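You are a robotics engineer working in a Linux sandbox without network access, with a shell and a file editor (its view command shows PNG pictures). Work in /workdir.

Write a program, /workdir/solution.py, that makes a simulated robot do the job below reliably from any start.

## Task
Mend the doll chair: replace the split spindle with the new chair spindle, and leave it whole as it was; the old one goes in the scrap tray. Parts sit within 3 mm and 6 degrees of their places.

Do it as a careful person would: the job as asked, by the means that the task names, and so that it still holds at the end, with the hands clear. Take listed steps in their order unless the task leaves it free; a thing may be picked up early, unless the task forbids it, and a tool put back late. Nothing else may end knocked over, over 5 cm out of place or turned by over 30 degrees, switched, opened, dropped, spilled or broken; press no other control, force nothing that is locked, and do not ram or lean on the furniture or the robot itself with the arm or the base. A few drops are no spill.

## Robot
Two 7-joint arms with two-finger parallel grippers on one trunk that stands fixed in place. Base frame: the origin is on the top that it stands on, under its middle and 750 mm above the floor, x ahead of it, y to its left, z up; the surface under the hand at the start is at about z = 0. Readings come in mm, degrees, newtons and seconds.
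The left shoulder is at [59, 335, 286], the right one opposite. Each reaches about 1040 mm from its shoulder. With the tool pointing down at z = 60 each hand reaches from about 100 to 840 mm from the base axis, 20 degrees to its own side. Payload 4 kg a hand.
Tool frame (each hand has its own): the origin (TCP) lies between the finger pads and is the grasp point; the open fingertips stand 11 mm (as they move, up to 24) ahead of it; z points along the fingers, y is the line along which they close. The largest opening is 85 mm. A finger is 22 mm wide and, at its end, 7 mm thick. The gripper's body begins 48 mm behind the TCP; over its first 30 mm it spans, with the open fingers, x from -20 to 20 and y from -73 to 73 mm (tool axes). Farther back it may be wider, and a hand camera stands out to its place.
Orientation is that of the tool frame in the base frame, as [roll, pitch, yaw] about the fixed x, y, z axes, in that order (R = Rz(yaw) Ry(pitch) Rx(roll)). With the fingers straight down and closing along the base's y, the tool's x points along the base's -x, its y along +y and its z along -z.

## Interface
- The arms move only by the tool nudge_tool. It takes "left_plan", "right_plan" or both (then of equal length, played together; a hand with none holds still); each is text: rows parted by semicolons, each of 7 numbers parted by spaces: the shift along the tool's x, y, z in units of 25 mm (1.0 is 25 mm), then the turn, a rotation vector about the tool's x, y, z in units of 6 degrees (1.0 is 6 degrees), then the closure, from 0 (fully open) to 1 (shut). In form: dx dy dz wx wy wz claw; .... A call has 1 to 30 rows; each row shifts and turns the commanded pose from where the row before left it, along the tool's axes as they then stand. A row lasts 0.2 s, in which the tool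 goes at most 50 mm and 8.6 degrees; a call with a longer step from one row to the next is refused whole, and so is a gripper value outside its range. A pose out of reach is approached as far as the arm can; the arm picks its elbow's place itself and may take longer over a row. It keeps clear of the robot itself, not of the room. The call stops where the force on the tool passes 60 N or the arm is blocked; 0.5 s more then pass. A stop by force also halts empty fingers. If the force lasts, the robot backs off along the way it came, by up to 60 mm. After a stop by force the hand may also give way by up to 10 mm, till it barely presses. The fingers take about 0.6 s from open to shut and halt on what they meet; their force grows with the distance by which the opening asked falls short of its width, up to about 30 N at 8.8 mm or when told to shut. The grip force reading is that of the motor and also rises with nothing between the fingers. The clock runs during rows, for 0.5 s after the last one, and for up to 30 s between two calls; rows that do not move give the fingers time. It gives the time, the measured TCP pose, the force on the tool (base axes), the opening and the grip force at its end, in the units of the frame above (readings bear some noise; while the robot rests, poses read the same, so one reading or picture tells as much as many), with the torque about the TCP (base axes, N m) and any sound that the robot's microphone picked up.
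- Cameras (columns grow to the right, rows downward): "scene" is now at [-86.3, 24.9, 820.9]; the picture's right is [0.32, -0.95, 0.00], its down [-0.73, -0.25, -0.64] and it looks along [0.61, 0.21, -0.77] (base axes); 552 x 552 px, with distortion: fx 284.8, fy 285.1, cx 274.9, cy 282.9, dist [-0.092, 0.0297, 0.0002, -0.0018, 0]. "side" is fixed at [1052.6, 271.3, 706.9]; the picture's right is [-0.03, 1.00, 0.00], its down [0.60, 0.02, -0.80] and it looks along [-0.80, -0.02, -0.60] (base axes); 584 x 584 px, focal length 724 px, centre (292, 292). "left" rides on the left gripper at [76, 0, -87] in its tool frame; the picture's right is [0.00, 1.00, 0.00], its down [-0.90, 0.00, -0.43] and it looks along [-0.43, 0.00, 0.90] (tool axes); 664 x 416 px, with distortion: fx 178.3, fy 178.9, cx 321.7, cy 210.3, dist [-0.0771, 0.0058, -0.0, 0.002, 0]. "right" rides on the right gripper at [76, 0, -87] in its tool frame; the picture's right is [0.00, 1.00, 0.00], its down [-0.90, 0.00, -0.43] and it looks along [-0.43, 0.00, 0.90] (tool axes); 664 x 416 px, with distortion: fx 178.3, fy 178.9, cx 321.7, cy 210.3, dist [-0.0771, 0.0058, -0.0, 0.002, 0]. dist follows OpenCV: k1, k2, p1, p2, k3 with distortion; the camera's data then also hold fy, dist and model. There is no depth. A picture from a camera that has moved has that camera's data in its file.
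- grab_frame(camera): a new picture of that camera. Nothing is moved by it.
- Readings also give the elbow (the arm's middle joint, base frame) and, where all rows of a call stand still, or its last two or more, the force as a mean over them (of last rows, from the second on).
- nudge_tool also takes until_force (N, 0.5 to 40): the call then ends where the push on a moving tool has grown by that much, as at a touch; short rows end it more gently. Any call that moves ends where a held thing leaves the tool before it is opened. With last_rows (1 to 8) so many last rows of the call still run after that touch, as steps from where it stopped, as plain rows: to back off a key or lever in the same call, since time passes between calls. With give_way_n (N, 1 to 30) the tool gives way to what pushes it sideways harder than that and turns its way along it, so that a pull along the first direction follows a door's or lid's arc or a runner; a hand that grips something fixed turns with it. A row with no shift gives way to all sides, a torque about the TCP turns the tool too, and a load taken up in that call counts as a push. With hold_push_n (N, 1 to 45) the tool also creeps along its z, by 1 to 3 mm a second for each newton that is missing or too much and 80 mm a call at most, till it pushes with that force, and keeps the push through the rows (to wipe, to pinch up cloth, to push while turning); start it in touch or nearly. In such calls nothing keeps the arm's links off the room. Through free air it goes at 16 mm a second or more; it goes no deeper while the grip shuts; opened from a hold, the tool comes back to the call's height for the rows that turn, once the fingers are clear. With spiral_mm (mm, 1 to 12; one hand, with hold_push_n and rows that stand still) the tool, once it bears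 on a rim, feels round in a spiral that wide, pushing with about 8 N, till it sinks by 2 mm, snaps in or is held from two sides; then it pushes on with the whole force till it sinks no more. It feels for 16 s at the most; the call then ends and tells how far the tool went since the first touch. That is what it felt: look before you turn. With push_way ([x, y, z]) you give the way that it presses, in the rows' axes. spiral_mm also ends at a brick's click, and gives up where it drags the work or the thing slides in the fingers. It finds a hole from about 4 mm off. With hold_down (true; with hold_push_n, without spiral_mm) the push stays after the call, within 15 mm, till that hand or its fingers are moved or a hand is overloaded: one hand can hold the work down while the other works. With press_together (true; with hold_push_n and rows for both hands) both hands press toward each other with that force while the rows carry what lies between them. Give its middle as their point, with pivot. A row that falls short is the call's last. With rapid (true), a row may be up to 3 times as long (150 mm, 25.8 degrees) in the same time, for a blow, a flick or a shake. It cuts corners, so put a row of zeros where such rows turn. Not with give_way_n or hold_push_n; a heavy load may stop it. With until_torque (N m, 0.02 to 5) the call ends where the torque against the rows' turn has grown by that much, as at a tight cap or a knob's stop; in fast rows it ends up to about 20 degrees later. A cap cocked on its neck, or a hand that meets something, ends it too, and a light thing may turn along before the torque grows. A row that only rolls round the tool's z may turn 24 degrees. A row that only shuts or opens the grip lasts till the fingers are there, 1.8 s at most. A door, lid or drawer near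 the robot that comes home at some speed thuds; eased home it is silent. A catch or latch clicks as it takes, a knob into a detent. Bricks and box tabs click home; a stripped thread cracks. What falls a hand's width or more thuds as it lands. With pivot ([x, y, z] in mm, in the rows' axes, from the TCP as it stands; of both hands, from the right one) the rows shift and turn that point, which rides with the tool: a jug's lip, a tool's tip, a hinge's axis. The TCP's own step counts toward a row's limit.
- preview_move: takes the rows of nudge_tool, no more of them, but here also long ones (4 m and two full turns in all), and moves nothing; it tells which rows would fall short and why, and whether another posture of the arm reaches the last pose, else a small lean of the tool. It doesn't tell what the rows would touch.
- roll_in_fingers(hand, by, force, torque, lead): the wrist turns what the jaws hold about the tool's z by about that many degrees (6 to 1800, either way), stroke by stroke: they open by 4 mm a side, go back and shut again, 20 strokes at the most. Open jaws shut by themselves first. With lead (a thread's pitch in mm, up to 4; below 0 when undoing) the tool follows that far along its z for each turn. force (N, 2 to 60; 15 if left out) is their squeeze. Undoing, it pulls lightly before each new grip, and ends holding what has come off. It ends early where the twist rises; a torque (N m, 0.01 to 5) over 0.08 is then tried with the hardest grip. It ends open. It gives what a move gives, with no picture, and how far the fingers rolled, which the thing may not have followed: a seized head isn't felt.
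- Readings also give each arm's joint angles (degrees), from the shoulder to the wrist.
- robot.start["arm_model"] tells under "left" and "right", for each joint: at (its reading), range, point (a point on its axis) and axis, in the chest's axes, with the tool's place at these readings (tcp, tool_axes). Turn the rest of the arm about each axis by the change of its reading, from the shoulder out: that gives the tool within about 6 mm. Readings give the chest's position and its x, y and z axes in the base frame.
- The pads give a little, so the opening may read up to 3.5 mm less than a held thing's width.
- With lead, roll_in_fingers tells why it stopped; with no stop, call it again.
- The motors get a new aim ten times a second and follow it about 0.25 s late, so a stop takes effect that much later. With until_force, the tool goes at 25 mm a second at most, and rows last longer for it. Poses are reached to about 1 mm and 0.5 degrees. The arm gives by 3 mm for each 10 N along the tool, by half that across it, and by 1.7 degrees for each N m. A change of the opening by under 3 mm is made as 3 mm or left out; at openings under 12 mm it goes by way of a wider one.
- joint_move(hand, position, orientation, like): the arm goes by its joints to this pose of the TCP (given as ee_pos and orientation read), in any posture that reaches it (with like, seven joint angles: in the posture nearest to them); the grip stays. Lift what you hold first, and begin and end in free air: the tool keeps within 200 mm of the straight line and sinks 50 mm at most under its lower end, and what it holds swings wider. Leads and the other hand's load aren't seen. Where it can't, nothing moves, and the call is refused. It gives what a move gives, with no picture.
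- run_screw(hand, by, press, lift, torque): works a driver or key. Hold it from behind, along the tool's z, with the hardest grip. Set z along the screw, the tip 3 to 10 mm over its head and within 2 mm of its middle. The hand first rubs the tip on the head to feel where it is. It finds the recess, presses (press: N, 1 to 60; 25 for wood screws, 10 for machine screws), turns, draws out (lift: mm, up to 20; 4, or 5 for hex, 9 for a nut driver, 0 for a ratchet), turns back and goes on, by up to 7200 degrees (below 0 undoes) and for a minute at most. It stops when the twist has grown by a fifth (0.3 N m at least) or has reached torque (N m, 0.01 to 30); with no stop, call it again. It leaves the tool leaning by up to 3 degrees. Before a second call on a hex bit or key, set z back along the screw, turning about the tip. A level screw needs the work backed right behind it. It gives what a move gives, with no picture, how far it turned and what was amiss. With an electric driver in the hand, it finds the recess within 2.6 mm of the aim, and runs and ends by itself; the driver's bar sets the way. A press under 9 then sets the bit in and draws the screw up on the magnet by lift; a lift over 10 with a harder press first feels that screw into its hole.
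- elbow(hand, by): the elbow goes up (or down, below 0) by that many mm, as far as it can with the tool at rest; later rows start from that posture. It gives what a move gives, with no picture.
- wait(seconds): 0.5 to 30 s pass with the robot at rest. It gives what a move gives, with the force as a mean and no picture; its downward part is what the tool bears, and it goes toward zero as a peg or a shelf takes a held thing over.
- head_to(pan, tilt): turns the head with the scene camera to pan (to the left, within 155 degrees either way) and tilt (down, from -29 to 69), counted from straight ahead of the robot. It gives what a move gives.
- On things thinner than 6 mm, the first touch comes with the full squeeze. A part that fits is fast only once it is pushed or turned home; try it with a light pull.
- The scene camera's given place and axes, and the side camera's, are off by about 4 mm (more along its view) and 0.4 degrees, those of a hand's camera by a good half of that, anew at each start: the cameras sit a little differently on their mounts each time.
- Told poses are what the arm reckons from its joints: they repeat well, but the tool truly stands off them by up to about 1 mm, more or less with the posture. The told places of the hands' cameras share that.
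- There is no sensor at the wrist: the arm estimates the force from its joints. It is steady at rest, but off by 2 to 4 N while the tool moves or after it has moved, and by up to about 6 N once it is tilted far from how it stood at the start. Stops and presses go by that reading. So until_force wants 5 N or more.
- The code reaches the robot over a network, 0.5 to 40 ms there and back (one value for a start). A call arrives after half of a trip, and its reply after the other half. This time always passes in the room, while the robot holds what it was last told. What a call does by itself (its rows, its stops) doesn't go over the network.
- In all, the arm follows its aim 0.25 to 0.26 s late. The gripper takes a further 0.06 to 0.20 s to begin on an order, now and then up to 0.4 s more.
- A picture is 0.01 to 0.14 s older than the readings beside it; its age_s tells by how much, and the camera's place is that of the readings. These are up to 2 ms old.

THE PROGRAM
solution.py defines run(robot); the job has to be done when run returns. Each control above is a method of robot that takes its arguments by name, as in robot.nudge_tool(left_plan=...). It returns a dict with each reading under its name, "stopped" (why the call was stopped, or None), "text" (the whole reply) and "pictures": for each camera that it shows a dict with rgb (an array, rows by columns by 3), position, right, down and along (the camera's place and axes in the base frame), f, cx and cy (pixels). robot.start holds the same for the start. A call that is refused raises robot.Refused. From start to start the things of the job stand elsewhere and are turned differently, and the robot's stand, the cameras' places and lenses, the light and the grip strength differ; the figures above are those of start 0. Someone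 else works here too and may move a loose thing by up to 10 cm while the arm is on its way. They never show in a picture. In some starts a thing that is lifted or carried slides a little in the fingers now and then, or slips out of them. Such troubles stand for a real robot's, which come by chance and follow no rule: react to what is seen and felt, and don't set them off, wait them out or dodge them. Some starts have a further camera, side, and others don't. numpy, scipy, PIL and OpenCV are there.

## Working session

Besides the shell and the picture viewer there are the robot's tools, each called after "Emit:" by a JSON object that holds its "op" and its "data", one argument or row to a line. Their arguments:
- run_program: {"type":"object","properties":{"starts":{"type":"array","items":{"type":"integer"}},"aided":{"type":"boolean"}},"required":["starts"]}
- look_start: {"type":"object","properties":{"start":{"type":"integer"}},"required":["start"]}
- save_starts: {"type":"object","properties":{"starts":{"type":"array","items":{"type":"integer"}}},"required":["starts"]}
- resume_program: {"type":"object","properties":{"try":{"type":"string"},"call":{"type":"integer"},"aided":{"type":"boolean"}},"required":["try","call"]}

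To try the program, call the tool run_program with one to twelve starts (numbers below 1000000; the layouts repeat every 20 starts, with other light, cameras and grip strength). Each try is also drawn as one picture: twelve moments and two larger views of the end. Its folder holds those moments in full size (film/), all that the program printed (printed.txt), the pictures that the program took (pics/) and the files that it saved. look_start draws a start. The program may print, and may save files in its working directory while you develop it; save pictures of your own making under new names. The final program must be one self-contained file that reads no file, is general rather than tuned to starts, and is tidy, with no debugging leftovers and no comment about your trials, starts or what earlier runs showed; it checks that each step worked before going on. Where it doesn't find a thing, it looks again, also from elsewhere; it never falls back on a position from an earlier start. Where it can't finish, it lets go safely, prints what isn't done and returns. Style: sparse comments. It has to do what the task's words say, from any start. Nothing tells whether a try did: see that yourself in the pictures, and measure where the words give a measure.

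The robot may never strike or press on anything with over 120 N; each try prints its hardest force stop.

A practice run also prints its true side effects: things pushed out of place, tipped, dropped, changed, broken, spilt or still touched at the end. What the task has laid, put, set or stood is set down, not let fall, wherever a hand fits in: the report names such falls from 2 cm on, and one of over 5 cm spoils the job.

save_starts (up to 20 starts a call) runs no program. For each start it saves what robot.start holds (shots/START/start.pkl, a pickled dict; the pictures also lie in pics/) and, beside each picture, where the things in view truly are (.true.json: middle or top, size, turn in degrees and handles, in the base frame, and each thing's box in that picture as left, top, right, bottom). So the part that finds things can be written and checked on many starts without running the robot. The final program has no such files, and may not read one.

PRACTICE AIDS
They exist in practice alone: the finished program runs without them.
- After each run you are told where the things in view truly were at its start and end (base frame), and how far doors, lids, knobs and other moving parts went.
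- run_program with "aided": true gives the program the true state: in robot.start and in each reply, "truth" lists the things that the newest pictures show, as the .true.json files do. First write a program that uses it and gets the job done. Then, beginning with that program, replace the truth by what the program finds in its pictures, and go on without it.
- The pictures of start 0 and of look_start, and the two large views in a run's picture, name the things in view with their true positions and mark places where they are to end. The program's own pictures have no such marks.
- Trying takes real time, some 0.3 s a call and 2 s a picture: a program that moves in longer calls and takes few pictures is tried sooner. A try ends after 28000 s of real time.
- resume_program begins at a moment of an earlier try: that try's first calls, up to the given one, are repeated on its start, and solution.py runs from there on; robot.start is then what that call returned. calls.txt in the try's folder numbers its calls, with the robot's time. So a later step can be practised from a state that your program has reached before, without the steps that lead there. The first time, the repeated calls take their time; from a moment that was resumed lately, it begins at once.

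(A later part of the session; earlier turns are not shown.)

```bash
cd /workdir/dev; ls; wc -l *.py | tail -40; cat mk.sh
```

```text
10_geometry.py
20_vision.py
30_motion.py
40_plan.py
50_scene.py
60_job.py
90_dev.py
95_x.py
a1.py
a2.py
a3.py
a4.py
a5.py
a6.py
a7.py
a8.py
a9.py
b1.py
c1.py
c2.py
colours.pkl
d1.py
d2.py
d3.py
data.py
e1.py
f1.py
f2.py
h1.py
h2.py
h2b.py
h3.py
h4.py
h5.py
h6.py
lib.py
mk.sh
mont.py
o0.txt
o1.txt
old
old_vision.txt
overlay.py
p1.py
p2.py
p3.py
p4.py
p5.py
p6.py
p7.py
p8.py
probe_lib.py
q.py
rect.py
slips.py
slips2.py
sm.py
sub.py
sup2.py
t1.py
t2.py
t3.py
t4.py
t5.py
v1.py
v2.py
     6 d2.py
    14 d3.py
    13 data.py
    20 e1.py
    25 f1.py
    60 f2.py
    22 h1.py
    23 h2.py
    23 h2b.py
    11 h3.py
     7 h4.py
    14 h5.py
    14 h6.py
    65 lib.py
    13 mont.py
    23 overlay.py
    23 p1.py
    33 p2.py
    25 p3.py
    27 p4.py
    31 p5.py
    28 p6.py
   169 p7.py
    16 p8.py
    55 probe_lib.py
     4 q.py
    17 rect.py
    14 slips.py
    15 slips2.py
    20 sm.py
     5 sub.py
    13 sup2.py
    15 t1.py
    17 t2.py
     8 t3.py
     5 t4.py
    29 t5.py
    16 v1.py
    20 v2.py
  2711 total
#!/bin/bash
# mk.sh [extra files]: no args -> final program
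cd /workdir/dev; cat 10_geometry.py 20_vision.py 30_motion.py 40_plan.py 50_scene.py 60_job.py "$@" > ../solution.py; python3 -m py_compile ../solution.py && rm -rf ../__pycache__
```

```bash
cd /workdir/dev; cat 10_geometry.py 20_vision.py
```

```text
"""Mend the doll chair: swap its split spindle for the new one and put it together again.

The left hand does the work and measures with its camera; the right hand holds the chair
down while the snap-fit finials are pulled off. Lengths are in mm, angles in degrees.
"""
import contextlib
import functools
import itertools
import re
from dataclasses import dataclass

import cv2
import numpy as np
from scipy.spatial.distance import cdist
from scipy.spatial.transform import Rotation

UP = np.array([0.0, 0.0, 1.0])


def spin(axis, degrees):
    return Rotation.from_euler(axis, degrees, degrees=True).as_matrix()


def wrap(degrees, period=360.0):
    return (degrees + period / 2) % period - period / 2


def bearing(vector):
    return float(np.degrees(np.arctan2(vector[1], vector[0])))


def flat(degrees):
    return np.array([np.cos(np.radians(degrees)), np.sin(np.radians(degrees)), 0.0])


def norm(vectors):
    return np.linalg.norm(vectors, axis=-1)


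def angle(first, second):
    return float(np.degrees(np.arctan2(norm(np.cross(first, second)), first @ second)))


class Pose:
    """A rigid frame. pose @ other chains frames, pose(points) maps points out of it."""

    def __init__(self, p=(0, 0, 0), R=None):
        self.p = np.array(p, float)
        self.R = np.eye(3) if R is None else np.array(R, float)

    def __matmul__(self, other):
        return Pose(self(other.p), self.R @ other.R)

    def __call__(self, points):
        return np.asarray(points, float) @ self.R.T + self.p

    def inv(self):
        return Pose(-self.p @ self.R, self.R.T)

    def moved(self, shift):
        return Pose(self.p + shift, self.R)

    def stepped(self, six):
        """Shifted and turned in its own axes."""
        return self @ Pose(six[:3], Rotation.from_rotvec(six[3:], degrees=True).as_matrix())

    def gap(self, other):
        """Distance and angle to another frame."""
        turn = Rotation.from_matrix(self.R.T @ other.R).magnitude()
        return float(norm(self.p - other.p)), float(np.degrees(turn))

    @property
    def yaw(self):
        return bearing(self.R[:, 0])

    @property
    def lean(self):
        return angle(self.R[:, 2], UP * np.sign(self.R[2, 2] + 1e-9))


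def upright(x, y, z=0.0, yaw=0.0):
    return Pose([x, y, z], spin("z", yaw))


def chain(start, end, radius):
    """Spheres (x, y, z, radius) along a line."""
    count = int(norm(np.subtract(end, start)) / radius) + 2
    return np.c_[np.linspace(start, end, count), np.full(count, radius)]


def placed(pose, balls):
    return np.c_[pose(balls[:, :3]), balls[:, 3]]


def clearance(balls, others):
    """How far a set of spheres, or each of a stack of sets, keeps from others."""
    gaps = (cdist(balls[..., :3].reshape(-1, 3), others[:, :3]) - others[:, 3]).min(1)
    return np.min(gaps.reshape(balls.shape[:-1]) - balls[..., 3], -1)


class Shape:
    """A solid of stacked rings: round ones (z, radius) or square ones (z, half x, half y)."""

    def __init__(self, colour, rings, wall=0.0):
        self.colour, self.wall = colour, wall
        self.rings = rings = np.array(rings, float)
        self.round = rings.shape[1] == 2
        if self.round:
            outline = np.array([flat(a)[:2] for a in range(0, 360, 15)])
        else:
            outline = np.array([[1, 1], [-1, 1], [-1, -1], [1, -1]])
        self.half = np.r_[np.broadcast_to(rings[:, 1:].max(0), 2), np.abs(rings[:, 0]).max()]
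        grid = np.array([np.c_[outline * ring[1:], np.full(len(outline), ring[0])] for ring in rings])
        ahead = np.roll(grid, -1, 1)
        sides = np.cross(ahead[:-1] - grid[:-1], grid[1:] - grid[:-1])
        cap = np.broadcast_to(UP, (1, len(outline), 3))
        faces = np.concatenate([-cap, sides, cap])

        def joined(around, along):
            return np.concatenate([around.reshape(-1, 3), along.reshape(-1, 3)])

        self.starts, self.ends = joined(grid, grid[:-1]), joined(ahead, grid[1:])
        self.faces = joined(faces[:-1], sides), joined(faces[1:], np.roll(sides, 1, 1))

    def distance(self, points, hollow=True):
        """About how far points are from the surface; below 0 inside."""
        x, y, z = np.moveaxis(points, -1, 0)
        wide, long = (np.interp(z, self.rings[:, 0], self.rings[:, k]) for k in (1, -1))
        sides = [np.hypot(x, y) - wide] if self.round else [np.abs(x) - wide, np.abs(y) - long]
        over = np.stack([*sides, np.abs(z) - self.half[2]], -1)
        distance = norm(np.maximum(over, 0)) + np.minimum(over.max(-1), 0)
        if self.wall and hollow:
            return np.maximum(distance, np.minimum(-np.maximum(*sides), z + self.half[2]) - self.wall)
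        return distance

    def balls(self):
        """Spheres along the longest axis."""
        radius = self.half.min() * (1 if self.round else 1.5)
        end = np.eye(3)[np.argmax(self.half)] * (self.half.max() - radius / 2)
        return chain(-end, end, radius)

    def outline(self, eye, spacing):
        """Points on the silhouette seen from eye, their tangents and outward directions."""
        ray = eye - self.starts
        first, second = (np.sum(normal * ray, 1) > 0 for normal in self.faces)
        edges = np.flatnonzero(first != second)
        spans = (self.ends - self.starts)[edges]
        seen = np.cumsum(norm(np.cross(spans, ray[edges])) / norm(ray[edges]) ** 2)
        marks = np.arange(spacing / 2, seen[-1], spacing)
        where = np.interp(marks, np.r_[0, seen], np.arange(len(seen) + 1))
        index = where.astype(int)
        outward = sum(f[edges] / norm(f[edges])[:, None] for f in self.faces)
        points = self.starts[edges][index] + (where - index)[:, None] * spans[index]
        return points, (spans / norm(spans)[:, None])[index], outward[index]


def mirrored(rings):
    return [(-z, *size) for z, *size in reversed(rings)] + list(rings)


SPINDLE_RINGS = mirrored([(8, 7), (39, 4.7), (45, 6), (51, 6), (51.1, 3.6), (56, 3.6), (63, 1.7)])
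SPINDLE = Shape("maple", SPINDLE_RINGS)
SPLIT = Shape("split", SPINDLE_RINGS)
FINIAL = Shape("walnut", [(-11.5, 10.2), (3.6, 10.5), (11.5, 4.8)])
RAIL = Shape("cherry", mirrored([(13, 78, 10)]))
SEAT = Shape("maple", mirrored([(5.5, 78, 70), (7.5, 76, 68)]))
POST = Shape("maple", [(-70, 8), (-38, 9.5), (32, 8), (32.1, 4.5), (66, 4.5), (70, 2.5)])
LEGS = Shape("maple", mirrored([(44, 78, 70)]))
TRAY = Shape("red", mirrored([(13.5, 42.5, 82.5), (15, 41, 81)]), wall=5)
HOLDER = Shape("oak", mirrored([(8.5, 26, 26), (10, 24.5, 24.5)]))
HOLDER_TOP = Shape("oak", mirrored([(0.2, 25.4, 25.4)]))
BOTTLE = [(Shape("amber", mirrored([(8, 17)])), upright(0, 0, 8)),
          (Shape("maple", mirrored([(14, 17.5)])), upright(0, 0, 30)),
          (Shape("amber", [(-14, 17), (0, 17), (14, 8)]), upright(0, 0, 58)),
          (Shape("black", mirrored([(8, 10.5)])), upright(0, 0, 81))]


class Thing:
    """Shapes fixed to one frame, which may ride on another thing or in a hand."""

    def __init__(self, name, *pieces):
        self.name = name
        self.pieces = [piece if isinstance(piece, tuple) else (piece, Pose()) for piece in pieces]
        self.shape = self.pieces[0][0]
        self.carrier, self.local, self.lost = None, Pose(), True
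        self.likely, self.sure = 0.2, 0.28  # the support that shows it where expected, and at a new place

    @property
    def pose(self):
        return self.carrier.pose @ self.local if self.carrier else self.local

    def put(self, pose, carrier=None):
        self.carrier, self.local = carrier, carrier.pose.inv() @ pose if carrier else pose

    def rides(self, other):
        return self is other or (isinstance(self.carrier, Thing) and self.carrier.rides(other))

    def bodies(self):
        return [(shape, self.pose @ place) for shape, place in self.pieces]

    def variants(self, pose):
        return [pose]


MIX = np.array([[1, -1.45, 0.45], [0, 1, -1], [1 / 3, 1 / 3, 1 / 3]])
COLOURS = {  # against the table, logarithmic: redness and yellowness, their spreads, range of lightness
    "maple": ([-0.03, 0.05], [0.03, 0.09], [0.2, 1.0]),
    "split": ([0.02, 0.02], [0.05, 0.08], [-0.7, -0.2]),
    "walnut": ([0.09, 0.05], [0.045, 0.08], [-1.1, -0.25]),
    "cherry": ([0.17, 0.12], [0.045, 0.08], [-0.3, 0.3]),
    "oak": ([0.02, 0.16], [0.03, 0.05], [0.0, 0.45]),
    "amber": ([0.16, 0.24], [0.06, 0.1], [-1.1, -0.45]),
    "black": ([-0.02, -0.13], [0.03, 0.06], [-0.9, -0.2]),
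    "red": ([0.65, -0.02], [0.2, 0.12], [-1.0, 0.0]),
}


def lattice(middle, reach, step):
    line = np.arange(-(reach // step), reach // step + 1) * step
    return np.stack(np.meshgrid(middle[0] + line, middle[1] + line, [0.0]), -1)[:, :, 0]


def fingertip(opening):
    """How far the fingertips stand ahead of the TCP."""
    return float(np.interp(opening, [0, 21, 43, 65, 85], [24.4, 24.0, 22.0, 17.5, 11.0]))


def in_gripper(points, opening):
    """Which points, in tool axes, lie in the fingers, their links or the gripper's body."""
    x, y, z = np.abs(points[..., 0]), np.abs(points[..., 1]), points[..., 2]
    tip, gap = fingertip(opening), opening / 2
    pads = (z < tip + 2) & (x < 13) & (y > gap - 0.5) & (y < gap + 10 + 0.4 * (tip - z))
    links = (z < tip - 30) & (x < 21) & (y < 78) & (y > np.interp(z, [-48, tip - 30], [5, gap]))
    body = ((z < -46) & (x < 22) & (y < 75)) | ((z < -70) & (np.hypot(x, y) < 42))
    return (z > -150) & (pads | links | body)


class View:
    """One picture with its camera, and what of the robot stands in its way."""

    def __init__(self, picture, grip=None, balls=(), mount=None):
        self.rgb = picture["rgb"].astype(np.float32) + 12
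        axes = np.column_stack([picture["right"], picture["down"], picture["along"]])
        self.told = Pose(picture["position"], Rotation.from_matrix(axes).as_matrix())
        self.camera = self.told @ (mount or Pose())
        self.focal = np.array([picture["f"], picture.get("fy", picture["f"])])
        self.centre = np.array([picture["cx"], picture["cy"]]) - 0.5
        self.dist = picture.get("dist", np.zeros(5))
        self.grip, self.balls = grip, np.reshape(balls, (-1, 4))
        self.tone = np.log(cv2.GaussianBlur(self.rgb, (0, 0), 0.6))
        self.ceiling = np.percentile(self.tone, 99.9, (0, 1))
        self.table = None

    def balance(self, table, bodies):
        """Take the table's colour as the reference, given what it was before, if known."""
        spots = lattice(self.camera(300 * UP), 200 if table is None else 400, 12).reshape(-1, 3)
        tones = self.sample(self.tone, self.project(spots[self.sees(spots, bodies)]))
        if table is not None:
            tones = tones[norm((tones - table) @ MIX[:2].T * [2, 1]) < 0.08]
        self.table = np.linalg.solve(MIX, np.median(tones @ MIX.T, 0)) if len(tones) > 30 else table

    def likeness(self, pixels, colour):
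        """How like a colour the pixels are. A channel near saturation may truly be higher."""
        hue, spread, lightness = COLOURS[colour]
        tones = self.sample(self.tone, pixels)
        ideal = self.table + np.linalg.solve(MIX, [*hue, 0])
        room = np.interp(tones - self.ceiling, [-0.3, -0.12, -0.02], [0, 0.08, 0.5])
        misses = (np.clip(ideal + (tones - ideal)[..., 2:], tones, tones + room) - ideal) @ MIX.T
        misses[..., 2] -= np.clip(misses[..., 2], *lightness)
        return np.exp(-norm(misses / [*spread, 0.14]) ** 2 / 4)

    def match(self, points, colour):
        return self.likeness(self.project(points), colour)

    def project(self, points):
        local = self.camera.inv()(points)
        x, y = np.moveaxis(local[..., :2] / np.maximum(local[..., 2:], 1.0), -1, 0)
        k1, k2, p1, p2, k3 = self.dist
        r = np.minimum(x * x + y * y, 8.0)
        scale = 1 + r * (k1 + r * (k2 + r * k3))
        bent = [x * scale + 2 * p1 * x * y + p2 * (r + 2 * x * x),
                y * scale + 2 * p2 * x * y + p1 * (r + 2 * y * y)]
        return np.stack(bent, -1) * self.focal + self.centre

    @staticmethod
    def sample(image, pixels):
        grid = np.resize(pixels, (pixels.size // 512 + 1, 256, 2)).astype(np.float32)
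        found = cv2.remap(image, grid, None, cv2.INTER_LINEAR, borderMode=cv2.BORDER_REPLICATE)
        return found.reshape(-1, 3)[:pixels.size // 2].reshape(*pixels.shape[:-1], 3)

    def sees(self, points, bodies=()):
        """Which points are in the picture, with neither the robot nor one of bodies before them."""
        pixels = self.project(points)
        seen = np.all((pixels > 3) & (pixels < np.array(self.rgb.shape[1::-1]) - 4), -1)
        rays = points - self.camera.p
        depth = norm(rays)
        rays = rays / depth[:, None]
        seen &= rays @ self.camera.R[:, 2] > 0.4
        for *centre, radius in self.balls:
            reach = centre - self.camera.p
            nearest = np.clip(rays @ reach, 0, depth)
            seen &= norm(nearest[:, None] * rays - reach) > radius
        if self.grip:
            tool, opening = self.grip
            some = np.flatnonzero(seen & (pixels[:, 1] > self.centre[1]))
            steps = np.minimum(np.arange(30.0, 175.0, 5.0), depth[some, None])
            path = tool.inv()(self.camera.p + steps[..., None] * rays[some, None])
            seen[some] = ~in_gripper(path, opening).any(1)
        for shape, pose in bodies:
            reach = pose.p - self.camera.p
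            some = np.flatnonzero(seen & (norm(np.cross(rays, reach)) < norm(shape.half) + 1))
            steps = (rays[some] @ reach)[:, None] + np.linspace(-1, 1, 64) * norm(shape.half)
            steps = np.minimum(steps, depth[some, None] - 1)
            path = pose.inv()(self.camera.p + steps[..., None] * rays[some, None])
            seen[some] = shape.distance(path).min(1, initial=0) > -0.25
        return seen

    def outline(self, bodies, index):
        """A body's visible silhouette: its points and their outward normals in the picture."""
        shape, pose = bodies[index]
        local, tangents, outward = shape.outline(pose.inv()(self.camera.p), 1.5 / self.focal[0])
        points = pose(local)
        pixels = self.project(points)
        along = self.project(pose(local + 0.1 * tangents)) - pixels
        normals = along[:, ::-1] * [1, -1] / (norm(along)[:, None] + 1e-9)
        away = self.project(pose(local + 0.1 * outward)) - pixels
        normals *= np.sign(np.sum(normals * away, 1))[:, None]
        seen = self.sees(points, bodies)
        return points[seen], normals[seen]

    def shaded(self, points):
        """Which points lie between the fingers, where it is too dark to tell colours."""
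        tool, opening = self.grip
        x, y, z = tool.inv()(points).T
        return (np.abs(x) < 25) & (np.abs(y) < opening / 2 + 2) & (z < fingertip(opening) - 8)

    def edges(self, points, normals, colour, reach):
        """How many pixels along each normal a body of that colour ends, and how sure that is."""
        pixels = self.project(points)
        steps = np.arange(-reach - 1.5, reach + 1.6, 0.5)
        lines = pixels[:, None] + steps[:, None] * normals[:, None]
        beside = 0.8 * normals[:, None, ::-1] * [1, -1]
        profile = sum(self.sample(self.rgb, lines + k * beside) for k in (-1, 0, 1)) / 3
        profile = profile / np.exp(self.table) @ MIX.T * [3, 1, 1]
        rise = norm(profile[:, 3:] + profile[:, 2:-1] - profile[:, 1:-2] - profile[:, :-3]) / 2
        rise = (rise[:, 1:] + rise[:, :-1]) / 2
        before, at, after = rise[:, :-2], rise[:, 1:-1], rise[:, 2:]
        like = self.likeness(lines, colour)
        inner, outer = like[:, :-6], like[:, 6:]
        sure = ((at >= before) & (at > after)) * at ** 2 / (at ** 2 + 0.07 ** 2)
        sure *= np.maximum((0.15 + 0.85 * inner) * np.clip(0.6 + inner - outer, 0.1, 1),
                           0.6 * self.shaded(points)[:, None])
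        shifts = steps[3:-3] + 0.25 * (after - before) / np.maximum(2 * at - before - after, 1e-6)
        best = np.arange(len(pixels)), np.argmax(sure * np.exp(-(steps[3:-3] / reach) ** 2), 1)
        return np.clip(shifts[best], -reach, reach), sure[best]

    def pulls(self, points, normals):
        """Pixels gained along each normal for a millimetre along each base axis."""
        here = self.project(points)
        return np.stack([np.sum((self.project(points + axis / 10) - here) * normals, 1) * 10
                         for axis in np.eye(3)], 1)


class Change:
    """Two pictures from one place, which match a colour only where they differ for no known reason."""

    def __init__(self, new, old, old_bodies, moved):
        self.new, self.old, self.old_bodies, self.moved = new, old, old_bodies, moved

    def sees(self, points, bodies):
        return self.new.sees(points, bodies) & self.old.sees(points, self.old_bodies)

    def match(self, points, colour):
        new, old = (view.sample(view.tone, view.project(points)) - view.table for view in (self.new, self.old))
        change = norm((new - old) @ MIX.T * [3, 1, 1]) ** 2
        for shape, pose in self.moved:
            change *= np.clip(shape.distance(pose.inv()(points)) / 20, 0, 1) ** 2  # its shadow
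        return change / (change + 0.15 ** 2) * (0.4 + 0.6 * self.new.match(points, colour))


def sliding(pose, spread):
    """The six spreads of a thing that may slide and turn on a level top."""
    return np.r_[np.hypot(*pose.R[:2]) * spread, np.abs(pose.R[2]) * spread / 2]


def levers(frame, points, pulls):
    return np.c_[pulls @ frame.R, np.radians(np.cross(points - frame.p, pulls)) @ frame.R]


def evidence(view, things, chosen, reach):
    """For each chosen thing's shapes: outline points, their normals, the edges' offsets and weights."""
    owners = [thing for thing in things for _ in thing.pieces]
    bodies = [body for thing in things for body in thing.bodies()]
    for index, owner in enumerate(owners):
        if any(owner.rides(thing) for thing in chosen):
            points, normals = view.outline(bodies, index)
            if len(points):
                yield owner, points, normals, *view.edges(points, normals, bodies[index][0].colour, reach)


def fit(views, things, free, reaches=(3, 2, 1.5), mount_spread=np.zeros(6)):
    """Move the free things (each with its six spreads) and the camera's mount onto the edges seen.

    Blur makes an outline look a little wider or narrower, which is solved for as well.
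    """
    spread = np.concatenate([*free.values(), mount_spread, np.full(len(free), 0.3)])
    total, kept = np.zeros(len(spread)), 6 * len(free) + 6
    for reach in reaches:
        rows, misses, weights = [], [], []
        for view in views:
            for owner, points, normals, shifts, sure in evidence(view, things, free, reach):
                pulls = view.pulls(points, normals)
                rows.append(np.hstack([*(levers(thing.pose, points, pulls) * owner.rides(thing) for thing in free),
                                       -levers(view.camera, points, pulls),
                                       np.tile([owner is thing for thing in free], (len(points), 1))]))
                misses.append(shifts)
                weights.append(sure)
        if not rows:
            return
        rows, misses, weights = np.vstack(rows) * spread, np.concatenate(misses), np.concatenate(weights)
        step = np.zeros(len(spread))
        for scale in np.geomspace(reach, 0.3 + reach / 8, 6):
            trust = weights / (1 + ((misses - rows @ step) / scale) ** 2) ** 2
            step = np.linalg.solve(rows.T @ (trust[:, None] * rows) + np.eye(len(spread)),
                                   rows.T @ (trust * misses) - total)
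        total[:kept] += step[:kept]
        *moves, remount = (step * spread)[:kept].reshape(-1, 6)
        for thing, move in zip(free, moves):
            thing.local = thing.local.stepped(move)
        for view in views:
            view.camera = view.camera.stepped(remount)


def support(views, things, thing):
    """How well the pictures bear out a thing's outline, from 0 to 1, on its worst side."""
    weights, ways = [np.zeros(0)], [np.zeros((0, 2))]
    for view in views:
        for _, points, normals, shifts, sure in evidence(view, things, [thing], 1.5):
            weights.append(sure * np.exp(-shifts ** 2 / 1.5))
            ways.append(view.pulls(points, normals)[:, :2])
    weights, ways = np.concatenate(weights), np.vstack(ways)
    facing = (ways @ np.array([flat(a)[:2] for a in range(0, 180, 15)]).T / norm(ways)[:, None]) ** 4
    mean = weights.sum() / (len(weights) + 6)
    return float(np.min((weights @ facing + 6 * mean) / (facing.sum(0) + 6)))


def sweep(views, bodies, others, middle, reach, step, count):
    """The likeliest places for bodies that keep their heights and turn about z, each with its contrast."""
    grid = lattice(middle, reach, step)
    size = max(norm(pose.p[:2]) + norm(shape.half) for shape, pose in bodies) + 10
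    patch = lattice([0, 0], size, step)
    layers = {}
    for shape, pose in bodies:
        key = shape.colour, round(pose.p[2])
        if key not in layers:
            spots = (grid + key[1] * UP).reshape(-1, 3)
            total, seen = np.zeros(len(spots)), np.zeros(len(spots))
            for view in views:
                some = view.sees(spots, others)
                total[some] += view.match(spots[some], key[0])
                seen += some
            layers[key] = (total / (seen + 0.2)).reshape(grid.shape[:2]).astype(np.float32)
    scores, yaws = [], np.arange(0, 360, np.clip(np.degrees(1.5 * step / size), 4, 15))
    for yaw in yaws:
        kernels, weights = dict.fromkeys(layers, 0.0), []
        for shape, pose in bodies:
            local = (upright(0, 0, 0, yaw) @ pose).inv()(patch + pose.p[2] * UP)
            distance = shape.distance(local, hollow=False)
            core, rim = distance < 0, (distance > 3) & (distance < 10)
            weights.append(np.sqrt(core.sum()))
            kernels[shape.colour, round(pose.p[2])] += weights[-1] * (core / core.sum() - 0.7 * rim / rim.sum())
        scores.append(sum(cv2.filter2D(layers[key], -1, kernel) for key, kernel in kernels.items()) / sum(weights))
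    scores, found = np.array(scores), []
    for _ in range(count):
        turn, row, column = np.unravel_index(np.argmax(scores), scores.shape)
        found.append((scores[turn, row, column], upright(*grid[row, column, :2], 0, yaws[turn])))
        scores[:, norm(grid - grid[row, column]) < 15] = -np.inf
    return found
```

```bash
cd /workdir/dev; cat 30_motion.py 40_plan.py
```

```text
SHOULDERS = {"left": np.array([59.0, 335.0, 286.0]), "right": np.array([59.0, -335.0, 286.0])}
UPPER_ARM, FOREARM, HAND, WIDEST, MOST_ROLL = 420.0, 314.0, 310.0, 85.3, 155.0
CLUTTER = 110.0  # ways keep above this where they can, for whatever else stands on the table


class Trouble(Exception):
    """A step went wrong; the job goes on from what is seen next."""


class Bump(Trouble):
    """An arm ran into something."""
    weight = 5


class NotFound(Trouble):
    """A whole search was in vain."""
    weight = 4


class NoWay(Trouble):
    """An arm can't get somewhere, and has not tried to."""


def aimed(heading, tilt=0.0, roll=0.0):
    """Tool axes whose fingers lean by tilt toward heading; roll 0 has the camera on that side."""
    return spin("z", heading) @ spin("y", 180 - tilt) @ spin("z", 180 + roll)


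def backed(tool, distance):
    return tool @ Pose(-distance * UP)


@functools.cache
def hand_balls(opening):
    """Spheres, in tool axes, round the hand from its wrist to just short of the fingertips."""
    balls = [chain([0, 0, -95], [0, 0, -135], 41), chain([0, 0, -170], [0, 0, -HAND], 50),
             chain([0, -25, -68], [0, 25, -68], 22), chain([45, 0, -112], [82, 0, -98], 23),
             chain([50, -25, -160], [50, 25, -160], 30), chain([-41, 0, -92], [-41, 0, -112], 16)]
    for side in (-1, 1):
        root = [0, side * (opening / 2 + 12), fingertip(opening) - 45]
        balls += [chain([0, side * (opening / 2 + 3), fingertip(opening) - 25], root, 12),
                  chain(root, [0, side * (54 + opening / 12), -62], 14)]
    return np.vstack(balls)


def finger_ends(opening):
    """Points on the edges of both fingers' ends, as spheres of no size."""
    return np.array([[x, side * (opening / 2 + y), fingertip(opening) - back, 0] for x in (-11, 0, 11)
                     for side in (-1, 1) for y, back in ((0, 0), (7, 0), (0, 12), (10, 12))])


def cheapest_way(tolls, first, last):
    """The cells of a grid from first to last that cost least, or None."""
    steps = {step: np.hypot(*step) for step in itertools.product((-1, 0, 1), repeat=2) if any(step)}
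    tolls = np.pad(tolls, 1, constant_values=np.inf)
    costs, way = np.full(tolls.shape, np.inf), [np.add(first, 1)]
    costs[tuple(np.add(last, 1))] = 0
    for _ in range(2 * sum(tolls.shape)):
        costs = np.min([costs] + [np.roll(costs, step, (0, 1)) + tolls * far for step, far in steps.items()], 0)
    if np.isinf(costs[tuple(way[0])]):
        return None
    while costs[here := tuple(way[-1])]:
        way.append(way[-1] + min(steps, key=lambda step: costs[tuple(way[-1] + step)] + tolls[here] * steps[step]))
    return [tuple(cell - 1) for cell in way]


class Arm:
    def __init__(self, robot, side, readings):
        self.robot, self.side, self.readings = robot, side, readings
        self.shoulder = SHOULDERS[side]
        self.aim, self.claw, self.heard = self.pose, 0.0, []

    @property
    def pose(self):
        turn = Rotation.from_euler("xyz", self.readings[self.side + "_orientation"], degrees=True)
        return Pose(self.readings[self.side + "_ee_pos"], turn.as_matrix())

    @property
    def opening(self):
        return self.readings[self.side + "_grip_width"]

    @property
    def force(self):
        return np.array(self.readings[self.side + "_force"])

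    def heading(self, point):
        return bearing(point - self.shoulder)

    def joints(self, pose):
        """Elbow and wrist for a tool pose, taking the elbow at its highest."""
        wrist = pose(-HAND * UP)
        span = norm(wrist - self.shoulder)
        way = (wrist - self.shoulder) / span
        along = min((UPPER_ARM ** 2 - FOREARM ** 2 + span ** 2) / (2 * span), UPPER_ARM)
        rise = (UP - way[2] * way) / np.sqrt(1 - way[2] ** 2)
        return self.shoulder + along * way + np.sqrt(UPPER_ARM ** 2 - along ** 2) * rise, wrist

    def posture(self, pose):
        """The seven joint angles that go with joints()."""
        elbow, wrist = self.joints(pose)
        heading = self.heading(wrist)
        upper, fore = (bearing([link[2], link @ flat(heading)]) for link in (elbow - self.shoulder, wrist - elbow))
        hand = (spin("z", heading) @ spin("y", fore)).T @ pose.R @ spin("z", 180)
        fifth = wrap(bearing(hand[:, 2]), 180)
        hand = spin("z", -fifth) @ hand
        sixth, seventh = bearing(hand[[2, 0], 2]), bearing(hand[1, [1, 0]])
        mirror = np.sign(self.shoulder[1])
        return [-heading * mirror, upper, 0.0, fore - upper, fifth * mirror, sixth, seventh * mirror]

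    def roll(self, pose):
        """About the last joint's angle, which cannot pass 180."""
        x, y, _ = flat(self.heading(pose(-HAND * UP)) + 90) @ pose.R
        return bearing([-y, -x])

    def slack(self, pose):
        """How far a pose is inside the arm's range; a degree counts as a millimetre."""
        elbow, wrist = self.joints(pose)
        span = wrist - self.shoulder
        bend = np.degrees(np.arccos(np.clip(pose.R[:, 2] @ (wrist - elbow) / FOREARM, -1, 1)))
        return min(725 - norm(span), norm(span) - 255, norm(span[:2]) - 110, 115 - bend,
                   MOST_ROLL - abs(self.roll(pose)))

    def within_reach(self, pose, heights):
        """The pose with those axes, at one of those heights, that is nearest and in easy reach."""
        outward = flat(self.heading(pose(-HAND * UP)))
        spots = [Pose([*(pose.p + shift * outward)[:2], z], pose.R) for z in heights for shift in range(-300, 301, 20)]
        return max(spots, key=lambda spot: 10 * min(self.slack(spot), 8) + min(self.slack(spot), 30)
                   - norm((spot.p - pose.p)[:2]) / 5 + spot.p[2] / 2)

    def balls(self, pose=None, opening=None):
        """Spheres round the whole arm, as it stands or as it would for a tool pose."""
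        elbow, wrist = self.joints(pose or self.pose)
        if pose is None:
            pose, opening, elbow = self.pose, self.opening, self.readings[self.side + "_elbow"]
        return np.vstack([placed(pose, hand_balls(round(opening))), chain(wrist, elbow, 52),
                          chain(elbow, self.shoulder, 58),
                          chain(self.shoulder, self.shoulder * [1, 1, 0], 58)])

    def route(self, start, goal, stride=40.0, turn=8.4):
        """Poses along the straight line, rolling the way round that the last joint allows."""
        rolled = self.roll(start)
        if abs(rolled) > MOST_ROLL:
            rolled += 360 * round((self.readings[self.side + "_joint angles"][6] * np.sign(self.shoulder[1]) - rolled) / 360)
        axis = np.cross(start.R[:, 2], goal.R[:, 2])
        swing = axis / (norm(axis) + 1e-12) * angle(start.R[:, 2], goal.R[:, 2])
        twist = bearing(((Rotation.from_rotvec(swing, degrees=True).as_matrix() @ start.R).T @ goal.R)[:, 0])
        if abs(twist) > 10:
            twist += 360 * round((self.roll(goal) - rolled - twist) / 360)
        count = int(max(norm(goal.p - start.p) / stride, np.hypot(norm(swing), twist) / turn)) + 1
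        shares = np.linspace(0, 1, count + 1)[:, None]
        swings, twists = (Rotation.from_rotvec(shares * way, degrees=True).as_matrix() for way in (swing, twist * UP))
        return [Pose(start.p + share * (goal.p - start.p), axes) for share, axes in zip(shares, swings @ start.R @ twists)]

    def plan(self, poses):
        rows = []
        for here, there in itertools.pairwise(poses):
            step = here.inv() @ there
            turn = Rotation.from_matrix(step.R).as_rotvec(degrees=True)
            rows.append(" ".join(f"{value:.4f}" for value in (*step.p / 25, *turn / 6, self.claw)))
        return {self.side + "_plan": ";".join(rows)}

    def can_pass(self, *stops):
        poses = [self.aim]
        for stop in stops:
            poses += self.route(poses[-1], stop, 100, 25)[1:]
        return "fall short" not in self.robot.preview_move(**self.plan(poses[:31]))["text"]

    def play(self, poses, **options):
        """Run through the poses. Tells whether the arm was stopped on the way."""
        for first in range(0, len(poses) - 1, 30):
            if self.note(self.robot.nudge_tool(**self.plan(poses[first:first + 31]), **options), bool(options)):
                return True
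        self.aim = poses[-1]
        return False

    def note(self, reply, feeling=False):
        """Take in a move's reply. Tells whether it ended at a touch."""
        self.readings.update(reply)
        self.heard += re.findall(r"\b(?:pop|snap)\b", "".join(re.findall(r"heard:.*", reply["text"])))
        if not reply["stopped"] and "as far as the arm can" not in reply["text"]:
            return False
        self.aim = self.pose
        if not reply["stopped"]:
            raise Trouble(f"the {self.side} arm does not reach that far")
        if "left the tool" in reply["text"]:
            raise Trouble(f"the {self.side} hand lost its hold")
        if not feeling:
            raise Bump(f"the {self.side} arm was stopped")
        return True

    def relax(self):
        """Count the next rows from where the hand is, if that is not where it was told to be."""
        distance, turn = self.aim.gap(self.pose)
        if distance > 1.5 or turn > 0.6:
            self.aim = self.pose

    def move(self, goal, stride=40.0):
        """Go through free air."""
        self.relax()
        self.strain(goal, stride)

    def strain(self, goal, stride):
        """Shift the aim, even though the hand may be held back."""
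        self.play(self.route(self.aim, goal, stride))

    def travel(self, goal, room, cargo):
        """Go to goal along the straight line, at heights that are clear and within reach."""
        self.relax()
        start, body = self.aim, np.vstack([hand_balls(round(self.opening)), cargo])
        if max(start.gap(goal)) < 8:
            return self.move(goal, 20.0)
        low, high = sorted([start.p[2], goal.p[2]])
        levels = np.r_[np.linspace(low, high, int((high - low) / 15) + 2), np.arange(high + 15, 500, 15)]
        line = self.route(start.moved(-start.p[2] * UP), goal.moved(-goal.p[2] * UP), 15)
        poses = [[pose.moved(level * UP) for level in levels] for pose in line]
        balls = np.array([[placed(pose, body) for pose in column] for column in poses])
        free = np.array([room(column) for column in balls])
        slack = np.array([[self.slack(pose) for pose in column] for column in poses])
        ends = [(column, np.argmin(np.abs(levels - pose.p[2]))) for column, pose in ((0, start), (len(line) - 1, goal))]
        tolls = 1 + np.maximum(5 - free / 5, 0) ** 2 + np.maximum(2 - slack / 5, 0) ** 2
        tolls += 10 * (np.min(balls[..., 2] - balls[..., 3], -1) < CLUTTER)
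        for margin in free - 2, slack:
            tolls[margin < min(0, *(margin[end] - 1 for end in ends))] = np.inf
        way = cheapest_way(tolls, *ends)
        if way is None:
            raise NoWay(f"the {self.side} hand has no free way")
        rows = [start]
        for count, cell in enumerate(way[1:], 1):
            if count % 2 == 0 or free[cell] < 30 or cell == way[-1]:
                rows += self.route(rows[-1], poses[cell[0]][cell[1]], np.clip(free[cell], 8, 45))[1:]
        self.play(rows)

    def swing(self, goal):
        """Go by the joints, which keeps the shoulder from winding up as the tool's lean changes."""
        orientation = Rotation.from_matrix(goal.R).as_euler("xyz", degrees=True)
        with contextlib.suppress(self.robot.Refused):
            self.note(self.robot.joint_move(hand=self.side, position=goal.p.tolist(), orientation=orientation.tolist(),
                                            like=np.array(self.posture(goal)).tolist()))
            self.aim = goal

    def settle(self, goal, within=0.5):
        """Go there and make up for the joints' friction."""
        self.move(goal, 20.0)
        for _ in range(3):
            distance, turn = self.pose.gap(goal)
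            if distance < within and turn < 0.3:
                break
            self.aim = self.pose
            self.move(goal)

    def feel(self, goal, force, stride):
        """Go toward goal till something is met. Tells whether it was."""
        return self.play(self.route(self.aim, goal, stride), until_force=force)

    def grip(self, opening):
        claw = float(np.clip(1 - opening / WIDEST, 0, 1))
        if claw != self.claw:
            self.claw = claw
            self.play([self.aim] * 2)


SEAT_TOP, RAIL_TOP, CHAIR_TOP, TRAY_FLOOR = 103.0, 231.0, 254.0, 5.0
BACK = 46.0  # how far short of a grasp the hand stops to look
ALL_ROUND = [spin("z", yaw) for yaw in range(0, 360, 15)]
PECKS = sorted(itertools.product((0, 2.2, -2.2, 4.4, -4.4), (0, 2, -2)), key=lambda peck: np.hypot(*peck))


@dataclass(eq=False)
class Site:
    """A place for a part, in the frame of the thing that bears it."""
    carrier: Thing
    point: tuple
    stances: list
    depth: float = 0.0  # how far the part slides in or on
    tolerance: tuple = (4, 4, 6)
    hover: float = 14.0

    def pose(self, stance=None):
        return self.carrier.pose @ Pose(self.point, self.stances[0] if stance is None else stance)

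    def holds(self, pose):
        local = self.carrier.pose.inv() @ pose
        return (np.all(np.abs(local.p - self.point) < self.tolerance)
                and abs(angle(local.R[:, 2], UP) - angle(self.stances[0][:, 2], UP)) < 25)


class Part(Thing):
    """A loose part. Its grasps are tool poses in its own frame, each with how poor a hold it is."""

    def __init__(self, name, shape, width, opening, grasps, origin, home, park):
        super().__init__(name, shape)
        self.width, self.opening, self.grasps = width, opening, grasps
        self.sites = self.origin, self.home, self.park = origin, home, park
        self.site, self.carrier, self.local, self.lost = origin, origin.carrier, Pose(origin.point), False
        self.fast, self.slid, self.misses, self.failed_grips = False, False, 0, []
        self.rise = max(site.depth for site in self.sites) + 14

    def stances(self):
        """The frames that describe it equally well as it is now, each with y level."""
        pose = self.pose
        if not self.shape.round:
            return [pose]
        if pose.lean < 30:
            return [pose @ Pose(R=turn) for turn in ALL_ROUND]
        level = spin("z", bearing(UP @ pose.R))
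        ends = [np.eye(3)] + [spin("y", 180)] * (self.shape is not FINIAL)
        return [pose @ Pose(R=level @ end @ spin("z", turn)) for end in ends for turn in (0, 180)]

    def variants(self, pose):
        """A pose, and those near it that a fit would not reach from it."""
        turns = [spin("z", turn) for turn in range(0, 360, 45)]
        if self.shape is FINIAL and pose.lean > 45:
            return [Pose(pose.p, turn @ pose.R) for turn in turns]
        if self.shape in (SPINDLE, SPLIT) and pose.lean < 45:
            return [pose] + [pose @ Pose(-58 * UP, turn @ spin("y", 8)) @ Pose(58 * UP) for turn in turns]
        return [pose]

    def rests(self, floor):
        """The ways in which it may come to rest on a level top."""
        if not self.shape.round:
            return [upright(0, 0, floor + self.shape.half[2])]
        lying = Pose((floor + self.shape.half[0]) * UP, spin("y", 90))
        return [upright(0, 0, floor + self.shape.half[2])] * (self.shape is FINIAL) + [lying]


def grasp_list(height, *grasps):
    """From (pitch, where the gripped point lies across and ahead in the tool, flaw), both ways round."""
    found = []
    for (pitch, across, ahead, flaw), sign in itertools.product(grasps, (1, -1)):
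        axes = aimed(0, sign * pitch) if pitch else aimed(90 - 90 * sign)
        found.append((Pose(height * UP - axes @ [sign * across, 0, ahead], axes), flaw))
    return found


FINIAL_GRASPS = grasp_list(0, (0, 0, 15.5, 0), (45, 0, 21.5, 40))
RAIL_GRASPS = grasp_list(0, (0, 0, 18, 0))
NEW_GRASPS = grasp_list(48, (0, 0, 8, 0), (45, 7, 20, 40))
SPLIT_GRASPS = grasp_list(48, (55, 0, 14, 0), (47, 0, 14, 3), (40, 0, 14, 6), (33, 0, 14, 9), (90, 0, 19.5, 30))


def plan_hold(left, right, chair, room, finials):
    """Poses for the right hand to press the chair down, best first, with stances to take the finials in."""
    grips = [[(stance, np.vstack([left.balls(tool, 40), left.balls(backed(tool, BACK), 40)]))
              for stance in finial.stances()[::3] if left.slack(tool := stance @ FINIAL_GRASPS[0][0]) > 12]
             for finial in finials]
    corners, found = finger_ends(0)[:, :3], []
    spots = [(-45, SEAT_TOP), (-58, SEAT_TOP), (-72, SEAT_TOP), (-85, SEAT_TOP), (0, RAIL_TOP)]
    for (v, z), swing, tilt, roll in itertools.product(
            spots, range(-60, 61, 10), (35, 45, 55, 65), range(-120, 121, 30)):
        spot = chair([0, v, z])
        axes = aimed(right.heading(spot) + swing, tilt, roll)
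        reach = corners @ axes.T
        tool = Pose(spot - reach[reach[:, 2] < reach[:, 2].min() + 1].mean(0), axes)
        slack = right.slack(tool)
        if slack < 5 or not all(grips):
            continue
        hand = placed(tool, hand_balls(0))
        free = room(hand[hand[:, 3] > 12])
        if free < 6 or room(hand) < 0:
            continue
        balls = right.balls(tool, 0)
        chosen = [max(((clearance(balls, near), grip) for grip, near in side), key=lambda pair: pair[0])
                  for side in grips]
        apart = min(gap for gap, _ in chosen)
        lever = min(v + 100, 50)
        score = min(free, 20) + min(apart, 40) + min(slack, 40) / 2 + 0.6 * lever - abs(tilt - 45) / 5 - abs(swing) / 10
        found.append((score, tool, [grip for _, grip in chosen]))
    return [entry[1:] for entry in sorted(found, key=lambda entry: -entry[0])]
```

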